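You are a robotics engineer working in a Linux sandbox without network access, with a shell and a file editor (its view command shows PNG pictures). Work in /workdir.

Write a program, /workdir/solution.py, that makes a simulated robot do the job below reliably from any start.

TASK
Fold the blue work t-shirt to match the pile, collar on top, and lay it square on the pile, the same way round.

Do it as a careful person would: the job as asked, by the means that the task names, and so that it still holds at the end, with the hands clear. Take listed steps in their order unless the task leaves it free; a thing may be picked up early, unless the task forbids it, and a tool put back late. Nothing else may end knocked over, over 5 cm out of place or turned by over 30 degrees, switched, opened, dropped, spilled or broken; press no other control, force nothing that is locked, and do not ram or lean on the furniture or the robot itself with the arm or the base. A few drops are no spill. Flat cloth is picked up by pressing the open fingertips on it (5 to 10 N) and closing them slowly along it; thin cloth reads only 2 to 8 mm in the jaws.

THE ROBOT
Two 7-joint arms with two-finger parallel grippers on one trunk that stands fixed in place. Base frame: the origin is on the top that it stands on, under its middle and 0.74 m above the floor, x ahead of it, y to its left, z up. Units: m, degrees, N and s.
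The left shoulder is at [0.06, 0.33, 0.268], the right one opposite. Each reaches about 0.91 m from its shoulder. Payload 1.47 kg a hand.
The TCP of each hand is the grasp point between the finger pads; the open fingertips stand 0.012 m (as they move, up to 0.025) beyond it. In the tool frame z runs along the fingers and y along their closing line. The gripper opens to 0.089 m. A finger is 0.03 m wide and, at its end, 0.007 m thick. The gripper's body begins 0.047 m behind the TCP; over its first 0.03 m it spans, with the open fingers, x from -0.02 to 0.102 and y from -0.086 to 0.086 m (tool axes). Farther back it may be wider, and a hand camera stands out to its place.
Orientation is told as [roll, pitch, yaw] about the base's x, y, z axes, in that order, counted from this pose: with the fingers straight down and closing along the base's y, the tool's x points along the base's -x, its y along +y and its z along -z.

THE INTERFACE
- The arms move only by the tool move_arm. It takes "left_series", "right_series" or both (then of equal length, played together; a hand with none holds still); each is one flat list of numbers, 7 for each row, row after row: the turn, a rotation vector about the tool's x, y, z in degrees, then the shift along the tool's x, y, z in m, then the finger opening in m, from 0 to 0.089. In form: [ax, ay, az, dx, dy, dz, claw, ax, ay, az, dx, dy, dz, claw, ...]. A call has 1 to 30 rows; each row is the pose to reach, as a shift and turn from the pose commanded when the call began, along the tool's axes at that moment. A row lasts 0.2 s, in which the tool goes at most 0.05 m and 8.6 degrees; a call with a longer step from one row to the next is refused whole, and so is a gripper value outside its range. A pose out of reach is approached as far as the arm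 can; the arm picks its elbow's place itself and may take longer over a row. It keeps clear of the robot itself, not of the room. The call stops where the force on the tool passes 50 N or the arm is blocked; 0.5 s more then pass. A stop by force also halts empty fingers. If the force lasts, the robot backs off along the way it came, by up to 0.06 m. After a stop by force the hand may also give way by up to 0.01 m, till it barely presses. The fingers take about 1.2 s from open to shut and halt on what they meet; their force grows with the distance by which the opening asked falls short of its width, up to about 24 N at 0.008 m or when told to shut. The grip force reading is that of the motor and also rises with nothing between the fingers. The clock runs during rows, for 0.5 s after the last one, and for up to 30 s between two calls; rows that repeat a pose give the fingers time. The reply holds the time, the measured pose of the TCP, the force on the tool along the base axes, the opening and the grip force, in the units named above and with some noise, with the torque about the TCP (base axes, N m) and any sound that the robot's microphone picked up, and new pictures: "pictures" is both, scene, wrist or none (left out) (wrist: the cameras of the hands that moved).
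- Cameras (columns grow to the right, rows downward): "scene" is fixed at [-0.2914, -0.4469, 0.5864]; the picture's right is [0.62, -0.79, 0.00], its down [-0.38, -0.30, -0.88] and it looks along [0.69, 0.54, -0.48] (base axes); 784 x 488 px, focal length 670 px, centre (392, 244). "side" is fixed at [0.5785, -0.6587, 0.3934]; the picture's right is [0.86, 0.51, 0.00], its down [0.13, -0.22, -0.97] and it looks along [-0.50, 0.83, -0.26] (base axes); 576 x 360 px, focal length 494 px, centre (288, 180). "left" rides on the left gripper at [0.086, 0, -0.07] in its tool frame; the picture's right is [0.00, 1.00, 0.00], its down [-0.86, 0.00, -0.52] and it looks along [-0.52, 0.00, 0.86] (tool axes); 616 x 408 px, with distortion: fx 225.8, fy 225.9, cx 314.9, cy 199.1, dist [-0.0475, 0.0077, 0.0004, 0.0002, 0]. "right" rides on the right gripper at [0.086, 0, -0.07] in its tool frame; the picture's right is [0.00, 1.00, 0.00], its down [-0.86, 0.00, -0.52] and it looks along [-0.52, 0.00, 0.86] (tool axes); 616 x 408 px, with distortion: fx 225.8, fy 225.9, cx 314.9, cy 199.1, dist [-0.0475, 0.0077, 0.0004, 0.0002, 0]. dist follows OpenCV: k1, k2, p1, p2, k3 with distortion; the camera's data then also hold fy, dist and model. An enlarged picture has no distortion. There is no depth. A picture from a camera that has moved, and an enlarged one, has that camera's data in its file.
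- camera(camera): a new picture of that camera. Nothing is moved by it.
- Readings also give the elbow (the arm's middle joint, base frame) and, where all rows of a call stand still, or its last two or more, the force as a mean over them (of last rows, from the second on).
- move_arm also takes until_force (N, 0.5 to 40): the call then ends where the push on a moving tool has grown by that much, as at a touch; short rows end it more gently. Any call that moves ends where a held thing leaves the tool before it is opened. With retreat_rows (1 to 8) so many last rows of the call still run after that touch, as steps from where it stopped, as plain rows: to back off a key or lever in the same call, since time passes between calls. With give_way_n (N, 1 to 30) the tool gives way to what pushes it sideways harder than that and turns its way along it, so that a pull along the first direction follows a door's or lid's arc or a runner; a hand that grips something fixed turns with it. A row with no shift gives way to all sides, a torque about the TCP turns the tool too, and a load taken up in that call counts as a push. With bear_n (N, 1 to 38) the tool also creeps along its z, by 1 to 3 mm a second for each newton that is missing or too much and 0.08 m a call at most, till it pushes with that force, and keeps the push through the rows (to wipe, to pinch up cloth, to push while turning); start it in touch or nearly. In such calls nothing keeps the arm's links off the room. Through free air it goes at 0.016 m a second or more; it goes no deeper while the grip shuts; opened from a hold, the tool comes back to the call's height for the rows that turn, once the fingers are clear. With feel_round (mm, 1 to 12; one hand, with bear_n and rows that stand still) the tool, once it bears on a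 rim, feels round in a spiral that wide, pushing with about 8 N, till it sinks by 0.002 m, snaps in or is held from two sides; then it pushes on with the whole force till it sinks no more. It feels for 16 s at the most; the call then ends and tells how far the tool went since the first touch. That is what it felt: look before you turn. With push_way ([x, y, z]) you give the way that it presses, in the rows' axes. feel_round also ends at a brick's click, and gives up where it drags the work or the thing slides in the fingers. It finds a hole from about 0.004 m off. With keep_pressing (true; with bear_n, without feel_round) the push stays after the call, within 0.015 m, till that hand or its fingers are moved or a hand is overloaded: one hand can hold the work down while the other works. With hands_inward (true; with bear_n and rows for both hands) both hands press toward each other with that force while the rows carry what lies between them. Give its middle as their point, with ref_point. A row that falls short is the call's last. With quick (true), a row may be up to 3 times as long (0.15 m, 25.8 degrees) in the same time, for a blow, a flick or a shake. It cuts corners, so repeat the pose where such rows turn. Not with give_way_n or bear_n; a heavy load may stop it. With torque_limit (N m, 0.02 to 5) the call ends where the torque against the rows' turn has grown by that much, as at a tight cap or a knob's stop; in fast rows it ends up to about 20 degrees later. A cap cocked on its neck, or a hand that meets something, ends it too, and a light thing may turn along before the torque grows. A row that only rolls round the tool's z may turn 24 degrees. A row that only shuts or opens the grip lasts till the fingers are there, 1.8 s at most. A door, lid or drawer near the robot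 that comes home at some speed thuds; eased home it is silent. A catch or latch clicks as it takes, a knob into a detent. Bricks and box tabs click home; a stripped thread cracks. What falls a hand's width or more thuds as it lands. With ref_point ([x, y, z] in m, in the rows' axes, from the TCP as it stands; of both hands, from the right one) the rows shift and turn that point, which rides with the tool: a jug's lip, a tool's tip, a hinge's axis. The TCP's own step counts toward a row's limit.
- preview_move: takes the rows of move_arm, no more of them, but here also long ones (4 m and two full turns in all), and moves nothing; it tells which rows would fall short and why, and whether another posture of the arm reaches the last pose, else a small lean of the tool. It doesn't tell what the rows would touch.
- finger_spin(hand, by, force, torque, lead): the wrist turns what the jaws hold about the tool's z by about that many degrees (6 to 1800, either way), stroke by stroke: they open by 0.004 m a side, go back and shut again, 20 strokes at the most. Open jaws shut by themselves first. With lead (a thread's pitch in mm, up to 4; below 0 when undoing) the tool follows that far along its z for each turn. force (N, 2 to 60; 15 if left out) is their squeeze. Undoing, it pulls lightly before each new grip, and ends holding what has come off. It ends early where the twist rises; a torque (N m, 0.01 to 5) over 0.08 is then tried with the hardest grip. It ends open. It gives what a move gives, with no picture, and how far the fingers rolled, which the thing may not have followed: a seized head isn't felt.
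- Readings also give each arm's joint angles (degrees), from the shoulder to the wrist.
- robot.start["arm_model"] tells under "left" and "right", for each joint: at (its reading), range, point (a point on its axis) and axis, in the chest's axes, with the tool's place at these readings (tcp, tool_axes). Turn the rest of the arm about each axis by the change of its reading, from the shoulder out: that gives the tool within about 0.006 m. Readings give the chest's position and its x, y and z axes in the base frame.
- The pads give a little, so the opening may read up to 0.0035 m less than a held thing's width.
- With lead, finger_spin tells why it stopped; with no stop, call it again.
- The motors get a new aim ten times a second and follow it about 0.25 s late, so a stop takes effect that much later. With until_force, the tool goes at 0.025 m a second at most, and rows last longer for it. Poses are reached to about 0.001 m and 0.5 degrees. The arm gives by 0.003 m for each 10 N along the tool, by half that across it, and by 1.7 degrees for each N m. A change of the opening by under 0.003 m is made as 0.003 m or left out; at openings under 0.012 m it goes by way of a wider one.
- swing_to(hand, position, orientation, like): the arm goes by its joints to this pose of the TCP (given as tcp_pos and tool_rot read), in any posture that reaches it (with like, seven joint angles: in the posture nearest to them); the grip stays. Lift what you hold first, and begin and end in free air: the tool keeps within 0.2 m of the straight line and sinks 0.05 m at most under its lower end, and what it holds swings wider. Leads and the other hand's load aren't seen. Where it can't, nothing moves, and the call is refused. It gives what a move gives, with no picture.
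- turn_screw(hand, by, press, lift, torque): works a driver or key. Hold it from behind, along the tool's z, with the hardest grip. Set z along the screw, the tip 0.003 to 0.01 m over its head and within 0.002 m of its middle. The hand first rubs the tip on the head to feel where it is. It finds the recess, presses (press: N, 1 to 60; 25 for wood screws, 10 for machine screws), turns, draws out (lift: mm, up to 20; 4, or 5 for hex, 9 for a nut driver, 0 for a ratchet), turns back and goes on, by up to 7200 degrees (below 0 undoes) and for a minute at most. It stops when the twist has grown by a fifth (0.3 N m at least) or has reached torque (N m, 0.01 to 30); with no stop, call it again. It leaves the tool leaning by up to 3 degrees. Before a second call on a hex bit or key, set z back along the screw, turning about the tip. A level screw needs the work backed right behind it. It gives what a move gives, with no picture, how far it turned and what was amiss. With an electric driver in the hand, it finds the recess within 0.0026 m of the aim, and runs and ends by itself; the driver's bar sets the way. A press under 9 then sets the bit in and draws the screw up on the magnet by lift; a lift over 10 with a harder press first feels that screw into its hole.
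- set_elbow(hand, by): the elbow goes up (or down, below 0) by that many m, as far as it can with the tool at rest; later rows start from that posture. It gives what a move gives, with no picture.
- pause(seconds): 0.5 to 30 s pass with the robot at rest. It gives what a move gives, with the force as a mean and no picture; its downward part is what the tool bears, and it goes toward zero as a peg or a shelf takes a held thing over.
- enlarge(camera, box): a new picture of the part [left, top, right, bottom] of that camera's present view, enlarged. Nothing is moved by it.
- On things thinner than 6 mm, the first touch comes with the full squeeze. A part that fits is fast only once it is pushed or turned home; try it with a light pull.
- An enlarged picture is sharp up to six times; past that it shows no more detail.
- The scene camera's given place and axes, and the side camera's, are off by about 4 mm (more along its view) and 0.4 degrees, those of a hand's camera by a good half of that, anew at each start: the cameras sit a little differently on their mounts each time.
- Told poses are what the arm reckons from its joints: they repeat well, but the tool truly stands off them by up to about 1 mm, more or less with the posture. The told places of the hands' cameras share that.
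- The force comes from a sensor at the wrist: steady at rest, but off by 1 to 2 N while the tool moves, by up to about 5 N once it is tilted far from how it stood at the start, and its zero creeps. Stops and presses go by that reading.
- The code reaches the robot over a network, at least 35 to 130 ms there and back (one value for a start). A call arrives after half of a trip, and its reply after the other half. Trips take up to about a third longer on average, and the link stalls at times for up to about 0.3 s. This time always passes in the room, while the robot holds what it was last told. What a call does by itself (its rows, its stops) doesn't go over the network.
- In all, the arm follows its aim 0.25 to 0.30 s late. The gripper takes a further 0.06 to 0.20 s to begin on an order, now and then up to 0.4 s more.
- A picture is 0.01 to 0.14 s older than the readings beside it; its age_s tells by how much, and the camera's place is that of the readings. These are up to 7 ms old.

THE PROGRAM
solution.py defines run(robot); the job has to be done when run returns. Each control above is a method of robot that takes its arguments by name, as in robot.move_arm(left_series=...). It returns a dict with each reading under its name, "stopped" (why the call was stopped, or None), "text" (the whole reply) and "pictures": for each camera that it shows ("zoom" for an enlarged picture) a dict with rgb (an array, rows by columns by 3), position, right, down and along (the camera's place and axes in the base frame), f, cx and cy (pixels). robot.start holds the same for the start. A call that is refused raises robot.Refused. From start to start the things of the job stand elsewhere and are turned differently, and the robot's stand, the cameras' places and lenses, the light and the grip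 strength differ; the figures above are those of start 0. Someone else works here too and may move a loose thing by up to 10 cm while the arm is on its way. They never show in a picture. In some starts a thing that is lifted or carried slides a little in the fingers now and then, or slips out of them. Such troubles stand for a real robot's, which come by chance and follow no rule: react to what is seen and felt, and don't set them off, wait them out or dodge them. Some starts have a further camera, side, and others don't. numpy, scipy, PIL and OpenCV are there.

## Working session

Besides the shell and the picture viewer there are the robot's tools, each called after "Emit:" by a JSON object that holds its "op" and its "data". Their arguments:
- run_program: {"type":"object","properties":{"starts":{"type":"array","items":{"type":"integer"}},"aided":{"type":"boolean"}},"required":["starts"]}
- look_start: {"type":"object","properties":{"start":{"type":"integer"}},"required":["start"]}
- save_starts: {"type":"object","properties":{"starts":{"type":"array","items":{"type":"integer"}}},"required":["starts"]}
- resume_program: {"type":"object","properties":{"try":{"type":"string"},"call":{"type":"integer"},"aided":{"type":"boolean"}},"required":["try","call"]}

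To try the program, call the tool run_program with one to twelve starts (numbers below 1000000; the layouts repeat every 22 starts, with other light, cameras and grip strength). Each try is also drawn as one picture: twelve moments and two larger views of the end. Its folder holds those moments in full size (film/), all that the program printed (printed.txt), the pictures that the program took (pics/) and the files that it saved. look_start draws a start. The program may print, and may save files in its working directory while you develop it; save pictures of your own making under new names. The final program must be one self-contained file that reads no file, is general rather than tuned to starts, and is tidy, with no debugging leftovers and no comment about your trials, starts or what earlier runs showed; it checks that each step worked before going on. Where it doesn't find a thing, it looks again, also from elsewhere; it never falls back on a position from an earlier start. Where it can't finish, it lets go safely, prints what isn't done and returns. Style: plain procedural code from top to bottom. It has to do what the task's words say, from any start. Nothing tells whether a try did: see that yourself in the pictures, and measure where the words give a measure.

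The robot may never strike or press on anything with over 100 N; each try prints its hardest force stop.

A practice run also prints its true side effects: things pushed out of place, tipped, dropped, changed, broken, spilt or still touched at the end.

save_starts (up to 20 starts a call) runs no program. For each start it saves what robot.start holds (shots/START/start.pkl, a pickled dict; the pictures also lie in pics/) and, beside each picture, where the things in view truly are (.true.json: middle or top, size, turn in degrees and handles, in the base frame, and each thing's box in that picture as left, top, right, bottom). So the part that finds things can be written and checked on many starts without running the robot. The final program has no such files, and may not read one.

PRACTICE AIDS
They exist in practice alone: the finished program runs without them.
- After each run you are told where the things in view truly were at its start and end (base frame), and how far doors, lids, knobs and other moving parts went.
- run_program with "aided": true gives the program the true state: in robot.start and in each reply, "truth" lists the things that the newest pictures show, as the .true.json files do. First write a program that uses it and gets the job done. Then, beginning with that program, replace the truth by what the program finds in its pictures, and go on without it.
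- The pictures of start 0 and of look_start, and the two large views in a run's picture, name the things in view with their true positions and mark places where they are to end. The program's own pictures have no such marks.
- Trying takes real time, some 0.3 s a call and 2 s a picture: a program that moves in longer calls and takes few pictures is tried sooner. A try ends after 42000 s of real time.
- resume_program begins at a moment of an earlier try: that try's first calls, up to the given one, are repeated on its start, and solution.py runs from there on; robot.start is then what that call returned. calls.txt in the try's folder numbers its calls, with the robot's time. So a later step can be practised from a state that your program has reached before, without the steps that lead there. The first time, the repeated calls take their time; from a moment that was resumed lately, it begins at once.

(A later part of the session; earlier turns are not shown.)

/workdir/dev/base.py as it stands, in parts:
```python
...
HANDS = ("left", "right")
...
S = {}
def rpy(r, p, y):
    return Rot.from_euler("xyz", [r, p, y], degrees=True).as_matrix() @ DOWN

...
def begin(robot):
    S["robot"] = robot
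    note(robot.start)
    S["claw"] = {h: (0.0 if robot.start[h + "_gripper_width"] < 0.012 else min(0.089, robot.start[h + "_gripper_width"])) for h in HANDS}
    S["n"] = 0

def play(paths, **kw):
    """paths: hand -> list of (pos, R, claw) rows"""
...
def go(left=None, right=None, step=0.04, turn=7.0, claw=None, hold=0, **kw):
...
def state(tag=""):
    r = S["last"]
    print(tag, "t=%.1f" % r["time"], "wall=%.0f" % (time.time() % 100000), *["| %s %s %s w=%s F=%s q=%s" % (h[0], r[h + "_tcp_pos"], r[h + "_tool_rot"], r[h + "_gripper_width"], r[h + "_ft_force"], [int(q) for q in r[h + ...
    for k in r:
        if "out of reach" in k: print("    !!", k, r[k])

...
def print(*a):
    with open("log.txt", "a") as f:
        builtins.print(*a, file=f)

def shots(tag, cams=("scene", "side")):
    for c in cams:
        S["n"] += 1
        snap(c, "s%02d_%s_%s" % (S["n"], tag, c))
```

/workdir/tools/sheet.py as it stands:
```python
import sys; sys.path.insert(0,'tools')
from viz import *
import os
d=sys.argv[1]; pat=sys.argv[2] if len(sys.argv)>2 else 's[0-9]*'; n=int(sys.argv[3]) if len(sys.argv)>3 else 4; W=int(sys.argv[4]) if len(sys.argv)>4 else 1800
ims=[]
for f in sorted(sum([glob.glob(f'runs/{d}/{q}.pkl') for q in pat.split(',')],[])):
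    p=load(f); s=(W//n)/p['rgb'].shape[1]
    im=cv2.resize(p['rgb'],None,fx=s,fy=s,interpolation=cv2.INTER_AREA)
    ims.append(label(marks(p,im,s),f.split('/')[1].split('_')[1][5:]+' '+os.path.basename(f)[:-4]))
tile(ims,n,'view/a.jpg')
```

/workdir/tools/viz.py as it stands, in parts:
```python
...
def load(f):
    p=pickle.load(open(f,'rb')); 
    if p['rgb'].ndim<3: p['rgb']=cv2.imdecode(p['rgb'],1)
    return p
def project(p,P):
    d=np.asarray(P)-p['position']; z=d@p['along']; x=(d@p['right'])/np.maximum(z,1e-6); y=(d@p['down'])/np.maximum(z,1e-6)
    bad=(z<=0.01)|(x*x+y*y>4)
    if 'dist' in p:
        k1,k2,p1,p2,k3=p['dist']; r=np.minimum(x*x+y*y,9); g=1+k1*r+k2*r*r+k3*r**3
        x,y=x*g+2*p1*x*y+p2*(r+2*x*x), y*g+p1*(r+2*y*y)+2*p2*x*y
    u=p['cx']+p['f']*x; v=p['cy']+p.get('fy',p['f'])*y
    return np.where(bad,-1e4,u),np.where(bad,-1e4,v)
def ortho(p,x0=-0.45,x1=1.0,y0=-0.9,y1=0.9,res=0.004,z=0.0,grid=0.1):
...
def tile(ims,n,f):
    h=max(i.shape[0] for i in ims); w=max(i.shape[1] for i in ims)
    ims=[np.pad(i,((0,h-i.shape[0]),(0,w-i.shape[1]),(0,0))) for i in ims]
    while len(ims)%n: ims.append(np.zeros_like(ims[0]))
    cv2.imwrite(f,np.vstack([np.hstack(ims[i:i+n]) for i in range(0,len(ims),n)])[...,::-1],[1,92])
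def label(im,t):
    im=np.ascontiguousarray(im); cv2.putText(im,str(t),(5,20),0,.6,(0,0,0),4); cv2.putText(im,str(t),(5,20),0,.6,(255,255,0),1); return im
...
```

View /workdir/view/a.jpg

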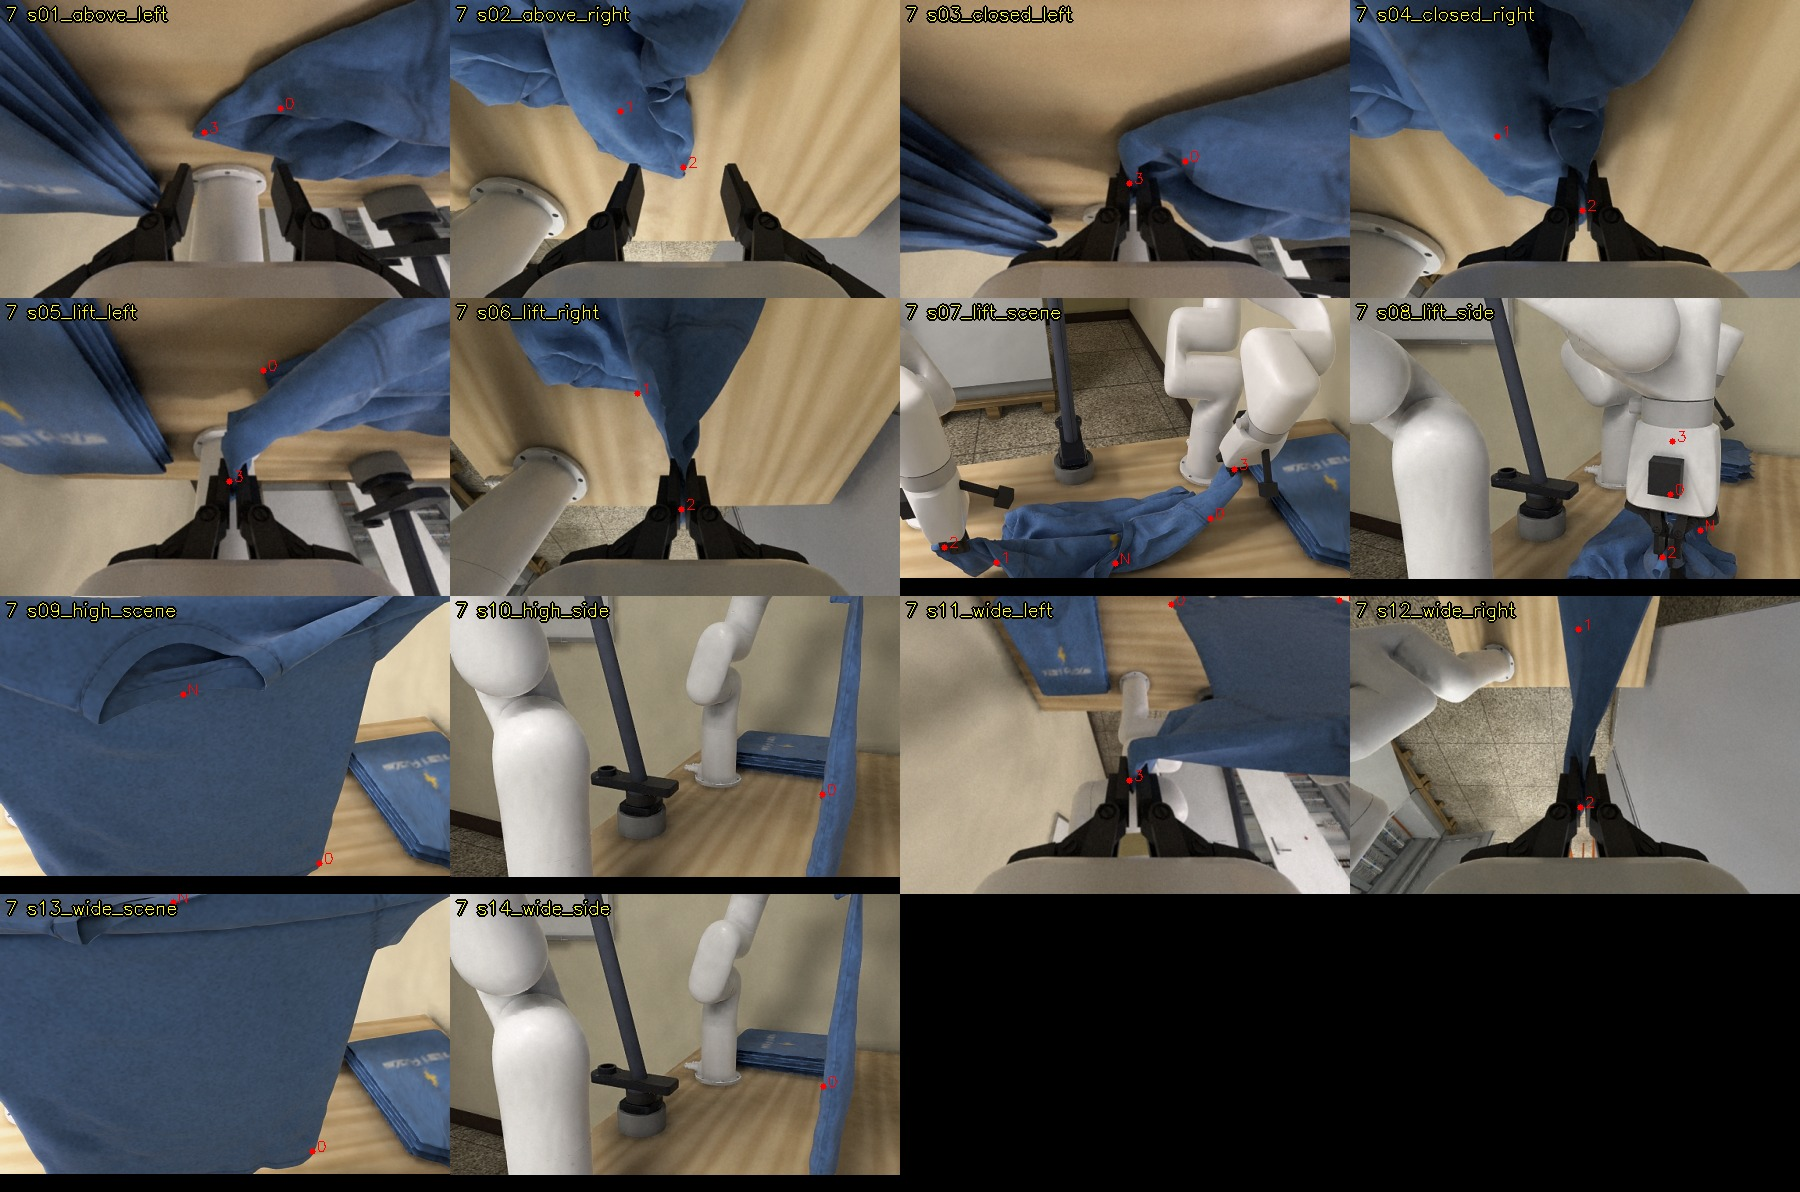

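```bash
cd /workdir; for d in runs/005_*; do echo $d $(grep -o "wall=[0-9]*" $d/log.txt); done; cat runs/007_start7/calls.txt | tr '\n' ';'; cat > /tmp/a.py <<'E'
import sys; sys.path.insert(0,'tools')
from viz import *
ims=[]
for i in [3,8]:
    p=load(f'runs/005_start{i}/top_right.pkl')
    t=[t for t in p['truth'] if t['name'].startswith('fold')][0]; print(t)
    c=np.array(t['centre']); a=np.radians(t['yaw']); ex=np.array([np.cos(a),np.sin(a),0]); ey=np.array([-np.sin(a),np.cos(a),0])
    g=np.arange(-0.22,0.22,0.0005); X,Y=np.meshgrid(g,-g)
    P=c+X[...,None]*ex+Y[...,None]*ey; P[...,2]=0.059
    u,v=project(p,P); im=cv2.remap(p['rgb'],(u-.5).astype('f4'),(v-.5).astype('f4'),cv2.INTER_CUBIC)
    cv2.rectangle(im,(440-286,440-372),(440+286,440+372),(255,0,0),1)
    ims.append(im)
tile(ims,2,'view/a.jpg')
E
python3 /tmp/a.py
```

```text
runs/005_start0 wall=36228 wall=36231 wall=36234 wall=36237
runs/005_start1 wall=36256 wall=36259 wall=36261 wall=36264
runs/005_start10 wall=36254 wall=36257 wall=36259 wall=36262
runs/005_start15 wall=36230 wall=36232 wall=36235 wall=36239
runs/005_start16 wall=36259 wall=36261 wall=36264 wall=36267
runs/005_start17 wall=36256 wall=36259 wall=36261 wall=36264
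runs/005_start18 wall=36231 wall=36233 wall=36236 wall=36239
runs/005_start2 wall=36228 wall=36230 wall=36233 wall=36237
runs/005_start3 wall=36253 wall=36256 wall=36258 wall=36261
runs/005_start5 wall=36230 wall=36233 wall=36236 wall=36240
runs/005_start8 wall=36253 wall=36256 wall=36258 wall=36261
runs/005_start9 wall=36230 wall=36233 wall=36236 wall=36239
1 4.0 s swing_to;2 8.4 s swing_to;3 8.5 s camera;4 11.8 s move_arm;5 12.0 s camera;6 12.1 s camera;7 15.5 s move_arm;8 21.6 s move_arm;9 25.1 s move_arm;10 34.6 s move_arm;11 34.7 s camera;12 34.8 s camera;13 37.0 s move_arm;14 37.1 s camera;15 37.2 s camera;16 37.4 s camera;17 37.6 s camera;18 41.6 s move_arm;19 41.7 s camera;20 41.9 s camera;21 43.0 s move_arm;22 44.1 s move_arm;23 44.2 s camera;24 44.4 s camera;25 44.6 s camera;26 44.8 s camera;Traceback (most recent call last):
  File "/tmp/a.py", line 6, in <module>
    t=[t for t in p['truth'] if t['name'].startswith('fold')][0]; print(t)
      ~~~~~~~~~~~~~~~~~~~~~~~~~~~~~~~~~~~~~~~~~~~~~~~~~~~~~~~^^^
IndexError: list index out of range
```

View /workdir/view/a.jpg

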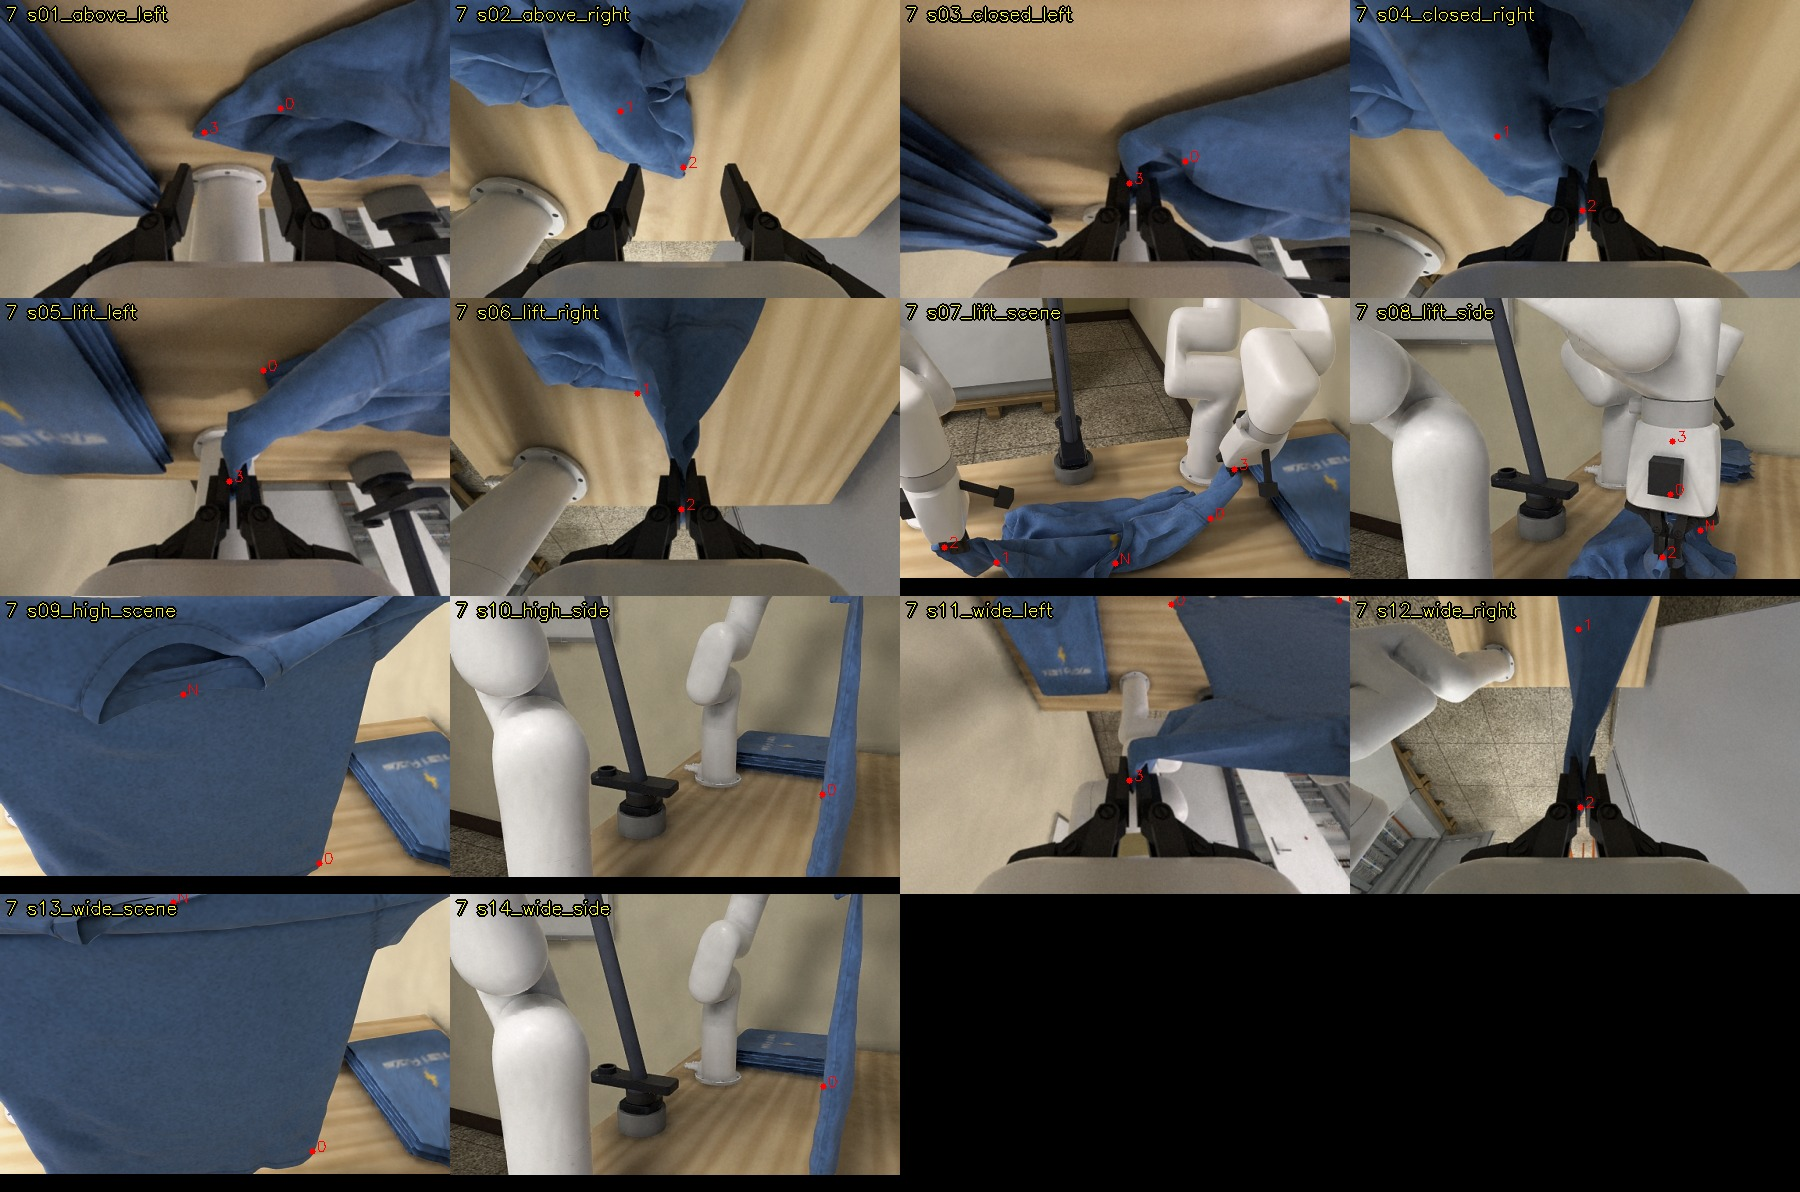

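```bash
cd /workdir; sed -i "s/t=\[t for t in p\['truth'\].*/t={3:dict(centre=[0.362,-0.247,0.049],yaw=95),8:dict(centre=[0.351,-0.26,0.049],yaw=98)}[i]/; s/ims.append(im)/ims.append(cv2.resize(im,None,fx=.5,fy=.5,interpolation=cv2.INTER_AREA))/; s/(255,0,0),1)/(255,0,0),2)/" /tmp/a.py; rm view/a.jpg; python3 /tmp/a.py
```

```text
(no output)
```

View /workdir/view/a.jpg

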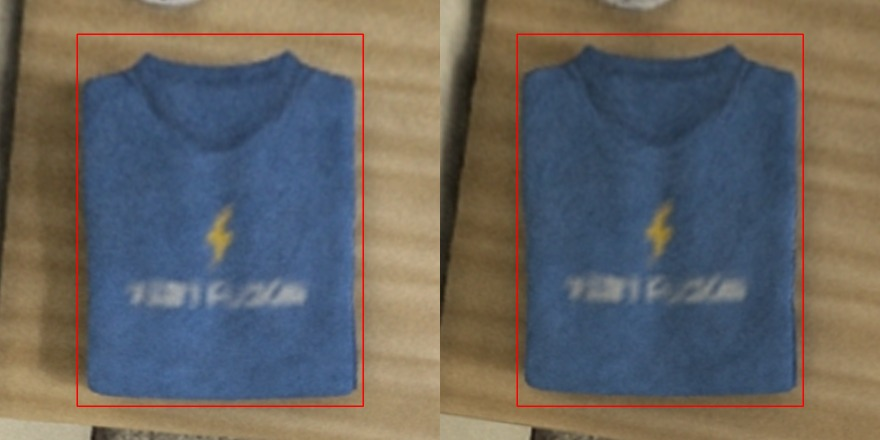

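```bash
cd /workdir; cat >> dev/base.py <<'E'

def tilt(R, axis, deg):
    return Rot.from_rotvec(np.array(axis, float) / np.linalg.norm(axis) * np.radians(deg)).as_matrix() @ R

def claws(c, hands=HANDS, n=1):
    return play({h: [(S[h][0], S[h][1], c)] * n for h in hands})

def tops(tag, x=0.40, y=0.17, z=0.5):
    go(left=([x, y, z], rpy(0, 12, 180)), right=([x, -y, z], rpy(0, 12, 180)), step=0.048, turn=8.4)
    state(tag)
    shots(tag, HANDS)
E
cat > dev/e3.py <<'E'

def run(robot):
    begin(robot)
    RL, RR = rpy(0, 0, 180), rpy(0, 0, -90)
    def both(x, z, t, **kw):
        go(left=([x, 0.315, z], tilt(RL, [0, 1, 0], -t)), right=([x, -0.345, z], tilt(RR, [0, 1, 0], -t)), **kw)
        state("at")
    both(0.65, 0.56, 50); shots("out")
    both(0.65, 0.12, 10); shots("low", ("scene", "right"))
    both(0.27, 0.05, 0, step=0.03); shots("in", ("scene", "side"))
    claws(0.03)
    both(0.27, 0.15, 0); shots("free")
    tops("top")
E
cat dev/base.py dev/e3.py > solution.py; cat > tools/last.sh <<'E'
cd /workdir; rm -f view/a.jpg; d=$(ls runs | tail -1); python3 tools/sheet.py $d "${1:-s[0-9]*}" ${2:-4} ${3:-1600}; cut -c1-260 runs/$d/log.txt; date
E
```

```text
(no output)
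```

Emit:
{"op": "resume_program", "data": {"try": "007_start7", "call": 18, "aided": true}}

```text
start 7: the program ran to its end; ended at 58 s after 16 calls; force stops 2, the hardest at 60 N; side effects: none; picture: runs/008_start7/film.png
truly, at the start (base frame, m): blue work t-shirt middle [0.222, 0.047, 0.019], its own corners (two of the hem, then the upper outer ends) [[0.221, 0.281, 0.002], [0.236, -0.181, 0.002], [0.296, -0.239, 0.013], [0.207, 0.347, 0.017]], the middle of its top edge [0.305, 0.033, 0.038], 30% lying open
truly, at the end (base frame, m): blue work t-shirt middle [0.425, -0.011, -0.014], its own corners (two of the hem, then the upper outer ends) [[0.633, 0.224, -0.171], [0.624, -0.25, -0.168], [0.27, -0.359, 0.02], [0.275, 0.321, 0.031]], the middle of its top edge [0.37, -0.011, 0.006], 57% lying open
```

```bash
bash /workdir/tools/last.sh
```

```text
stopped: stopped in row 11 (right hand): the force on the tool passed its limit at 60 N (the readings are from after the stop); the commanded pose is now the measured one
at t=44.5 wall=37625 | l [0.611, 0.3162, 0.561] [-0.2, 40.0, 179.3] w=0.0044 F=[-0.3, -0.1, -0.6] q=[15, -8, -12, 88, -4, 60, 3] | r [0.6113, -0.3409, 0.5606] [42.7, -0.1, -89.7] w=0.0032 F=[-2.8, 3.3, 0.5] q=[47, -14, -40, 91, -14, 56, -82]
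    truth s01_out_scene [0.644, -0.003, 0.374] 0.57 [[0.682, 0.22, 0.032], [0.62, -0.231, 0.027], [0.619, -0.363, 0.554], [0.625, 0.316, 0.544]] 0.14 [0.692, -0.01, 0.484]
    truth s02_out_side [0.637, -0.001, 0.375] 0.573 [[0.65, 0.235, 0.033], [0.605, -0.224, 0.025], [0.619, -0.363, 0.554], [0.625, 0.317, 0.547]] 0.14 [0.687, -0.008, 0.482]
stopped: stopped in row 4 (right hand): the force on the tool passed its limit at 50 N (the readings are from after the stop); the commanded pose is now the measured one
at t=46.1 wall=37645 | l [0.6175, 0.3162, 0.4955] [-0.5, 35.3, 179.3] w=0.0044 F=[0.3, -1.6, -4.2] q=[15, -7, -12, 95, -3, 56, 3] | r [0.6117, -0.3417, 0.516] [39.7, 0.5, -89.5] w=0.0032 F=[-0.9, 3.1, 0.4] q=[46, -15, -40, 98, -13, 53, -82]
    truth s03_low_scene [0.639, -0.004, 0.322] 0.516 [[0.633, 0.231, -0.022], [0.621, -0.224, -0.024], [0.619, -0.364, 0.508], [0.629, 0.317, 0.487]] 0.11 [0.669, -0.009, 0.423]
    truth s04_low_right [0.638, -0.006, 0.32] 0.516 [[0.645, 0.224, -0.028], [0.62, -0.246, -0.022], [0.619, -0.364, 0.508], [0.629, 0.317, 0.485]] 0.13 [0.689, -0.011, 0.431]
at t=51.1 wall=37705 | l [0.2733, 0.3137, 0.0514] [-0.2, 0.4, -179.8] w=0.0044 F=[-0.2, -1.9, 0.1] q=[10, -33, -10, 179, -10, 33, 11] | r [0.2702, -0.3454, 0.049] [0.3, -0.1, -89.9] w=0.0032 F=[0.8, 1.7, -0.4] q=[21, -37, -39, 178, -39, 38, -69]
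    truth s05_in_scene [0.426, -0.01, -0.01] 0.054 [[0.636, 0.221, -0.171], [0.625, -0.25, -0.167], [0.271, -0.368, 0.038], [0.275, 0.315, 0.033]] 0.56 [0.367, -0.011, 0.006]
    truth s06_in_side [0.426, -0.01, -0.01] 0.054 [[0.635, 0.222, -0.171], [0.625, -0.25, -0.167], [0.271, -0.368, 0.038], [0.275, 0.315, 0.033]] 0.56 [0.367, -0.011, 0.006]
at t=54.4 wall=37737 | l [0.27, 0.3157, 0.1499] [0.3, 0.3, -179.9] w=0.0304 F=[-0.2, -0.1, 0.0] q=[11, -54, -8, 171, -7, 63, 9] | r [0.2689, -0.3444, 0.1497] [0.3, -0.1, -90.3] w=0.0304 F=[-0.1, -0.1, -0.3] q=[23, -60, -28, 170, -26, 68, -71]
    truth s07_free_scene [0.425, -0.011, -0.014] 0.046 [[0.633, 0.224, -0.171], [0.624, -0.25, -0.168], [0.27, -0.359, 0.02], [0.275, 0.321, 0.031]] 0.57 [0.37, -0.011, 0.006]
top t=57.7 wall=37739 | l [0.4013, 0.1694, 0.4999] [-0.1, 11.6, 179.9] w=0.0304 F=[0.1, -0.1, -0.1] q=[17, -20, 8, 94, -2, 95, 24] | r [0.4004, -0.1703, 0.5009] [-0.1, 12.1, 179.9] w=0.0304 F=[-0.3, 0.4, 0.2] q=[14, -21, 10, 94, -1, 94, 23]
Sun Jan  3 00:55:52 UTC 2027
```

View /workdir/view/a.jpg

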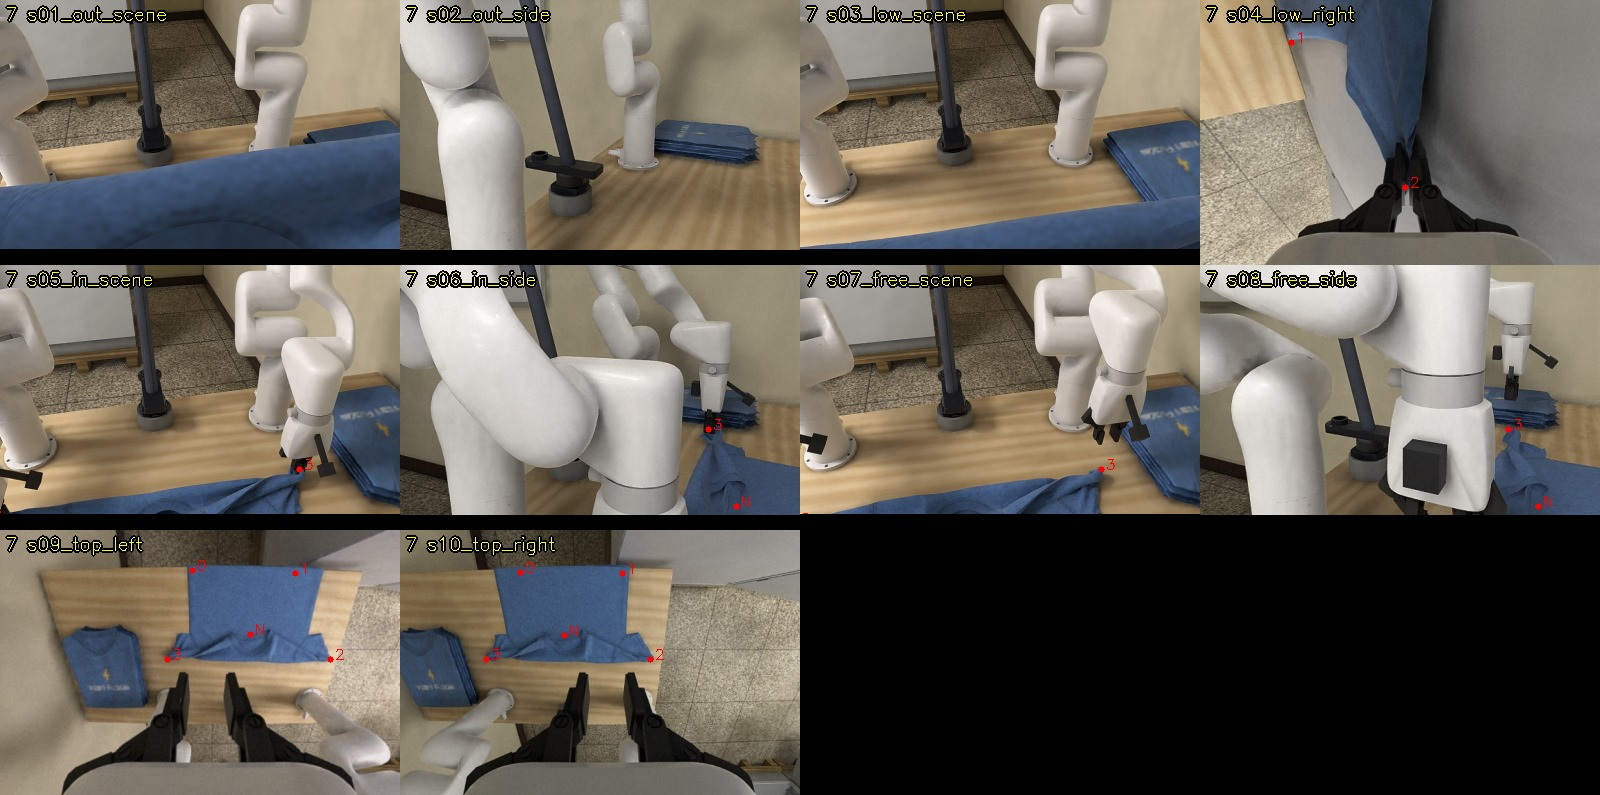

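```bash
cd /workdir; cat > /tmp/a.py <<'E'
import sys; sys.path.insert(0,'tools')
from viz import *
p=load('runs/008_start7/s10_top_right.pkl')
a=ortho(p,0.15,0.7,-0.45,0.45,0.001,0.004)
ims=[a]
d=pickle.load(open('shots/27/start.pkl','rb')); ims.append(d['pictures']['scene']['rgb'])
ims.append(load('runs/005_start2/near.pkl')['rgb'])
d=pickle.load(open('shots/24/start.pkl','rb')); ims.append(d['pictures']['scene']['rgb'])
tile(ims,2,'view/a.jpg')
E
python3 /tmp/a.py
```

```text
(no output)
```

View /workdir/view/a.jpg

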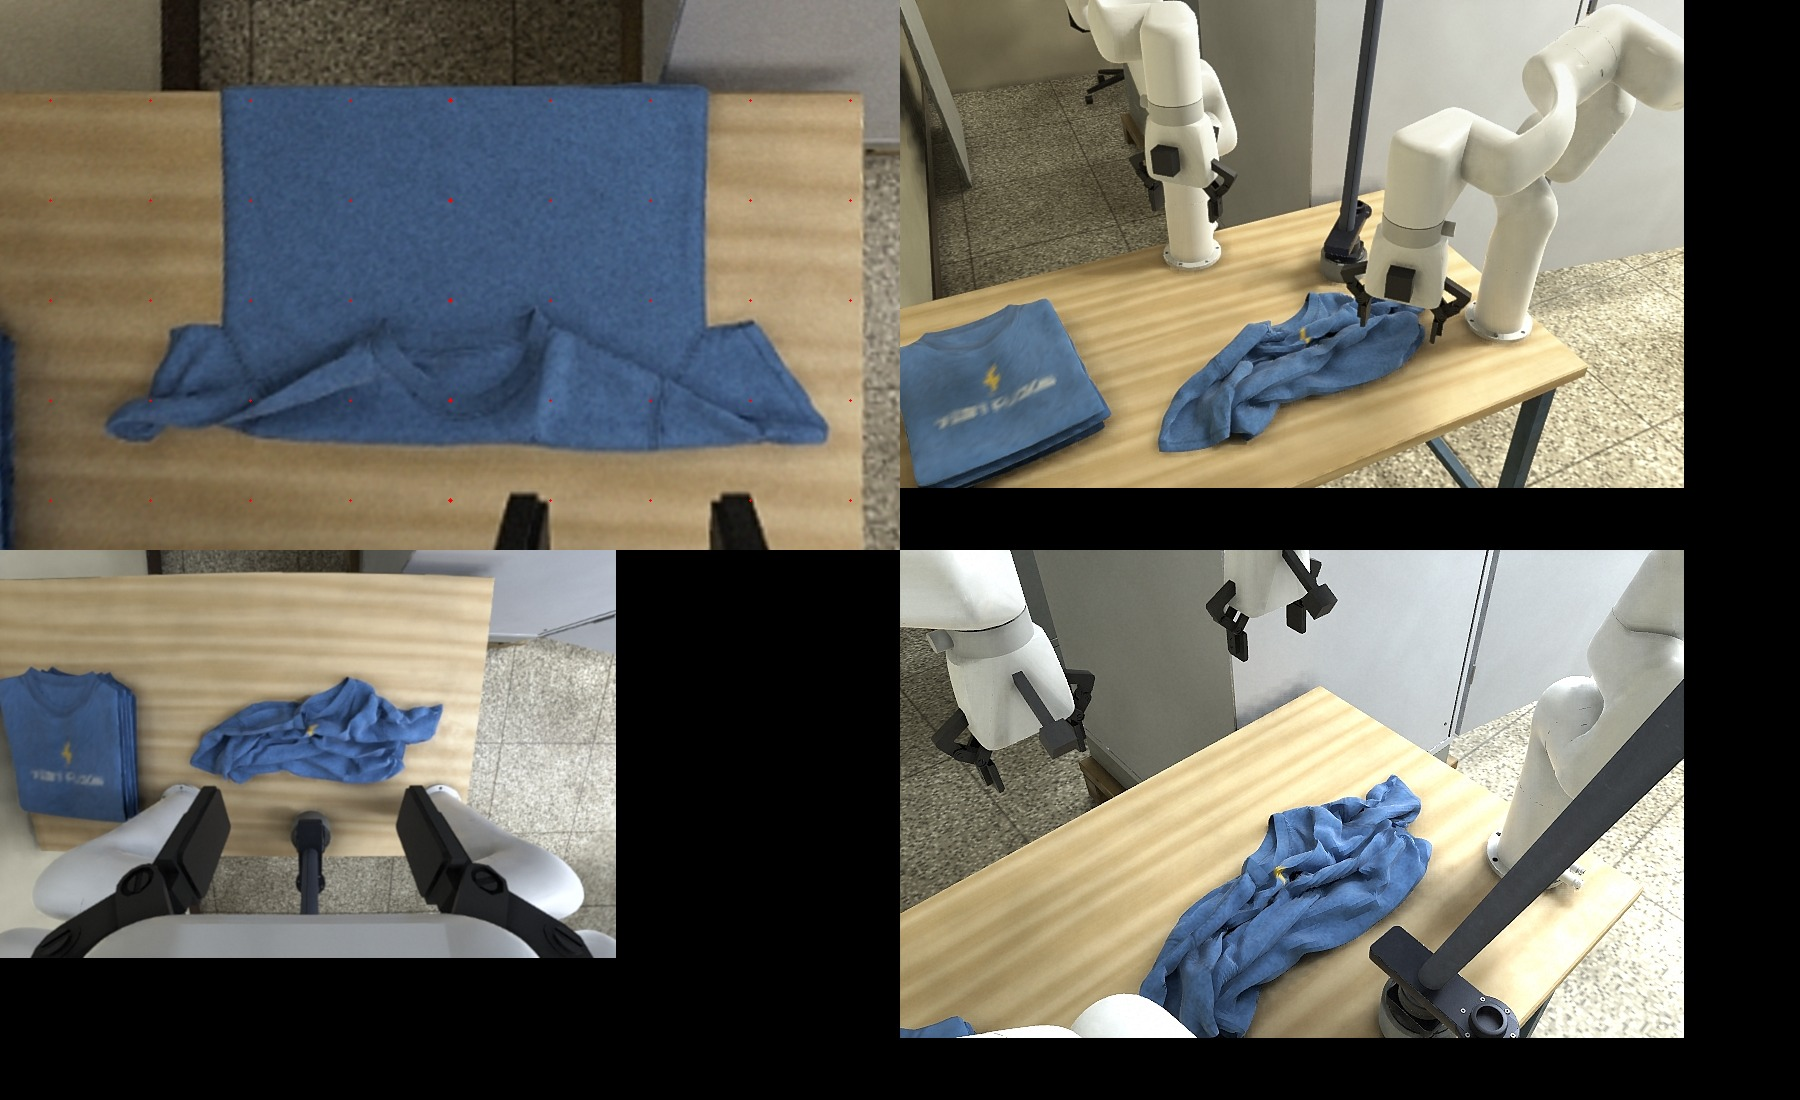

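```bash
cd /workdir; ls runs | tail -3
cat > dev/e3.py <<'E'

def run(robot):
    begin(robot)
    RL, RR = rpy(0, 0, 180), rpy(0, 0, -90)
    def both(x, z, t=0, **kw):
        go(left=([x, 0.315, z], tilt(RL, [0, 1, 0], -t)), right=([x, -0.345, z], tilt(RR, [0, 1, 0], -t)), **kw)
    both(0.14, 0.59); state("in")
    both(0.36, 0.35); shots("a", ("scene",))
    both(0.30, 0.28)
    both(0.52, 0.15); shots("b", ("scene",))
    both(0.42, 0.04, step=0.03); state("low")
    claws(0.03)
    both(0.42, 0.15)
    tops("top")
E
cat dev/base.py dev/e3.py > solution.py; cat > tools/orth.py <<'E'
import sys,os; sys.path.insert(0,'/workdir/tools')
from viz import *
d=sorted(os.listdir('runs'))[-1] if sys.argv[1]=='-' else sys.argv[1]
box=[float(v) for v in sys.argv[3].split(',')] if len(sys.argv)>3 else [0,0.7,-0.45,0.45,0.0012,0.006]
fs=sorted(glob.glob(f'runs/{d}/{sys.argv[2]}.pkl'))
tile([label(ortho(load(f),*box),os.path.basename(f)) for f in fs],min(2,len(fs)),'view/b.jpg')
E
```

```text
006_start6
007_start7
008_start7
```

Emit:
{"op": "resume_program", "data": {"try": "007_start7", "call": 18, "aided": true}}

```text
start 7: the program ran to its end; ended at 58 s after 12 calls; force stops 0; side effects: none; picture: runs/009_start7/film.png
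truly, at the start (base frame, m): blue work t-shirt middle [0.222, 0.047, 0.019], its own corners (two of the hem, then the upper outer ends) [[0.221, 0.281, 0.002], [0.236, -0.181, 0.002], [0.296, -0.239, 0.013], [0.207, 0.347, 0.017]], the middle of its top edge [0.305, 0.033, 0.038], 30% lying open
truly, at the end (base frame, m): blue work t-shirt middle [0.406, -0.006, 0.009], its own corners (two of the hem, then the upper outer ends) [[0.187, 0.237, 0.002], [0.187, -0.233, 0.002], [0.418, -0.357, 0.018], [0.426, 0.329, 0.025]], the middle of its top edge [0.531, -0.011, 0.009], 53% lying open
```

```bash
cd /workdir; bash tools/last.sh; python3 tools/orth.py - '*top*'
```

```text
in t=43.6 wall=39123 | l [0.1413, 0.3152, 0.5889] [-0.3, -0.3, -179.9] w=0.0044 F=[-0.4, -2.5, -0.7] q=[16, -41, 0, 80, -1, 140, 15] | r [0.1394, -0.3448, 0.5889] [0.2, 0.1, -90.0] w=0.0032 F=[-0.2, 2.3, -1.0] q=[40, -43, -7, 80, -8, 142, -61]
    truth s01_a_scene [0.345, -0.006, 0.181] 0.354 [[0.187, 0.237, 0.002], [0.187, -0.233, 0.002], [0.36, -0.368, 0.339], [0.361, 0.315, 0.333]] 0.38 [0.434, -0.012, 0.266]
    truth s02_b_scene [0.444, -0.005, 0.051] 0.153 [[0.187, 0.237, 0.002], [0.188, -0.233, 0.002], [0.52, -0.366, 0.139], [0.521, 0.317, 0.132]] 0.59 [0.594, -0.011, 0.065]
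low t=51.7 wall=39197 | l [0.4195, 0.3156, 0.0396] [-0.3, 0.0, -179.9] w=0.0044 F=[-0.1, -2.0, 0.4] q=[20, 2, -18, 151, 0, 26, 1] | r [0.4204, -0.3443, 0.0395] [0.1, 0.1, -90.1] w=0.0032 F=[0.0, 1.7, -0.4] q=[63, 4, -64, 151, 9, 26, -99]
top t=57.6 wall=39219 | l [0.4003, 0.1689, 0.4994] [-0.1, 11.9, 180.0] w=0.0304 F=[0.2, 0.2, -0.4] q=[25, -20, 2, 94, -4, 95, 27] | r [0.4016, -0.1682, 0.4986] [0.2, 11.7, -180.0] w=0.0304 F=[-0.2, 0.5, -0.1] q=[37, -20, -5, 94, -8, 95, 30]
    truth s03_top_left [0.406, -0.006, 0.009] 0.039 [[0.187, 0.237, 0.002], [0.187, -0.233, 0.002], [0.418, -0.357, 0.018], [0.426, 0.329, 0.025]] 0.53 [0.531, -0.011, 0.009]
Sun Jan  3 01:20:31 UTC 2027
```

View /workdir/view/b.jpg

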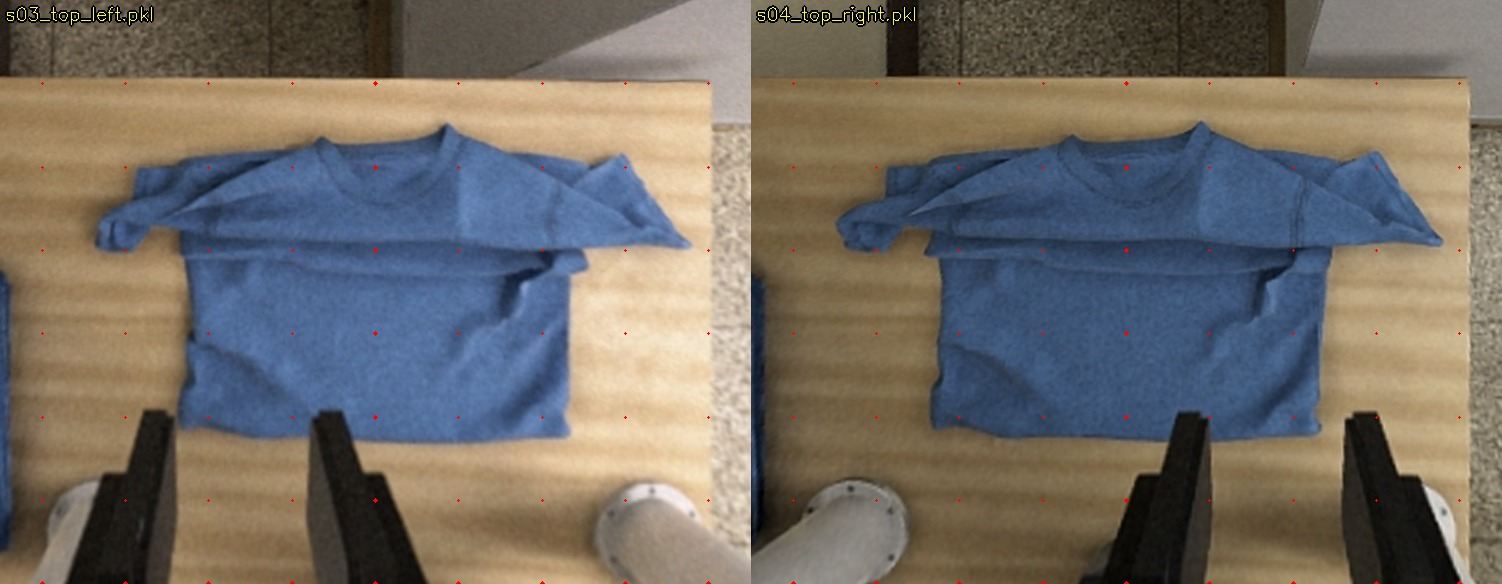

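```bash
cd /workdir; cat >> dev/base.py <<'E'

def tip_len(w):
    return 0.012 + np.sqrt(0.055 ** 2 - (0.0355 - (0.089 - w) / 2) ** 2) - 0.042

def at_tip(p, R, w=0.004):
    """TCP place that puts the lowest fingertip edge at height p[2] over p"""
    q = np.array(p, float) - R[:, 2] * tip_len(w)
    q[2] += 0.015 * abs(R[2, 0])
    return (q, R)

def pinch(tg, w=0.04, z=0.008, bear=6, rows=(0.028, 0.016, 0.0), wait=3):
    go(**{h: at_tip([p[0], p[1], z + 0.05], R, w) for h, (p, R) in tg.items()}, claw=w, step=0.048, turn=8.4)
    state("above"); shots("above", tuple(tg))
    go(**{h: at_tip([p[0], p[1], z], R, w) for h, (p, R) in tg.items()}, step=0.02)
    state("down")
    play({h: [(S[h][0], S[h][1], c) for c in (w,) * wait + tuple(rows)] for h in tg}, bear_n=bear)
    state("shut")
E
cat > dev/e3.py <<'E'

def run(robot):
    begin(robot)
    RL, RR = rpy(0, 0, 90), rpy(0, 0, -90)
    go(left=([0.3, 0.2, 0.25], RL), right=([0.3, -0.2, 0.25], RR), step=0.048, turn=8.4)
    pinch({"left": ([0.207, 0.212], tilt(RL, [1, 0, 0], 18)), "right": ([0.207, -0.21], tilt(RR, [1, 0, 0], -18))})
    def both(x, z, t=0, **kw):
        go(left=at_tip([x, 0.215, z], tilt(RL, [0, 1, 0], -t)), right=at_tip([x, -0.215, z], tilt(RR, [0, 1, 0], -t)), **kw)
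        state("at")
    both(0.3, 0.25); shots("lift", HANDS)
    both(0.56, 0.71, 60, hold=2); shots("hang", ("scene", "side", "left"))
    both(0.33, 0.42, 10)
    both(0.43, 0.31)
    both(0.20, 0.08); 
    go(left=at_tip([0.2, 0.215, 0.02], tilt(RL, [1, 0, 0], 20)), right=at_tip([0.2, -0.215, 0.02], tilt(RR, [1, 0, 0], -20)))
    claws(0.03); state("open")
    both(0.24, 0.15)
    tops("top")
E
cat dev/base.py dev/e3.py > solution.py; tail -2 runs/009_start7/calls.txt
```

```text
29 57.7 s camera
30 57.9 s camera
```

Emit:
{"op": "resume_program", "data": {"try": "009_start7", "call": 30, "aided": true}}

```text
start 7: the program ran to its end; ended at 92 s after 22 calls; force stops 0; side effects: none; picture: runs/010_start7/film.png
truly, at the start (base frame, m): blue work t-shirt middle [0.222, 0.047, 0.019], its own corners (two of the hem, then the upper outer ends) [[0.221, 0.281, 0.002], [0.236, -0.181, 0.002], [0.296, -0.239, 0.013], [0.207, 0.347, 0.017]], the middle of its top edge [0.305, 0.033, 0.038], 30% lying open
truly, at the end (base frame, m): blue work t-shirt middle [0.363, -0.008, 0.01], its own corners (two of the hem, then the upper outer ends) [[0.172, 0.244, 0.002], [0.17, -0.217, 0.002], [0.409, -0.224, 0.001], [0.402, 0.233, 0.001]], the middle of its top edge [0.563, -0.018, 0.002], 54% lying open
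```

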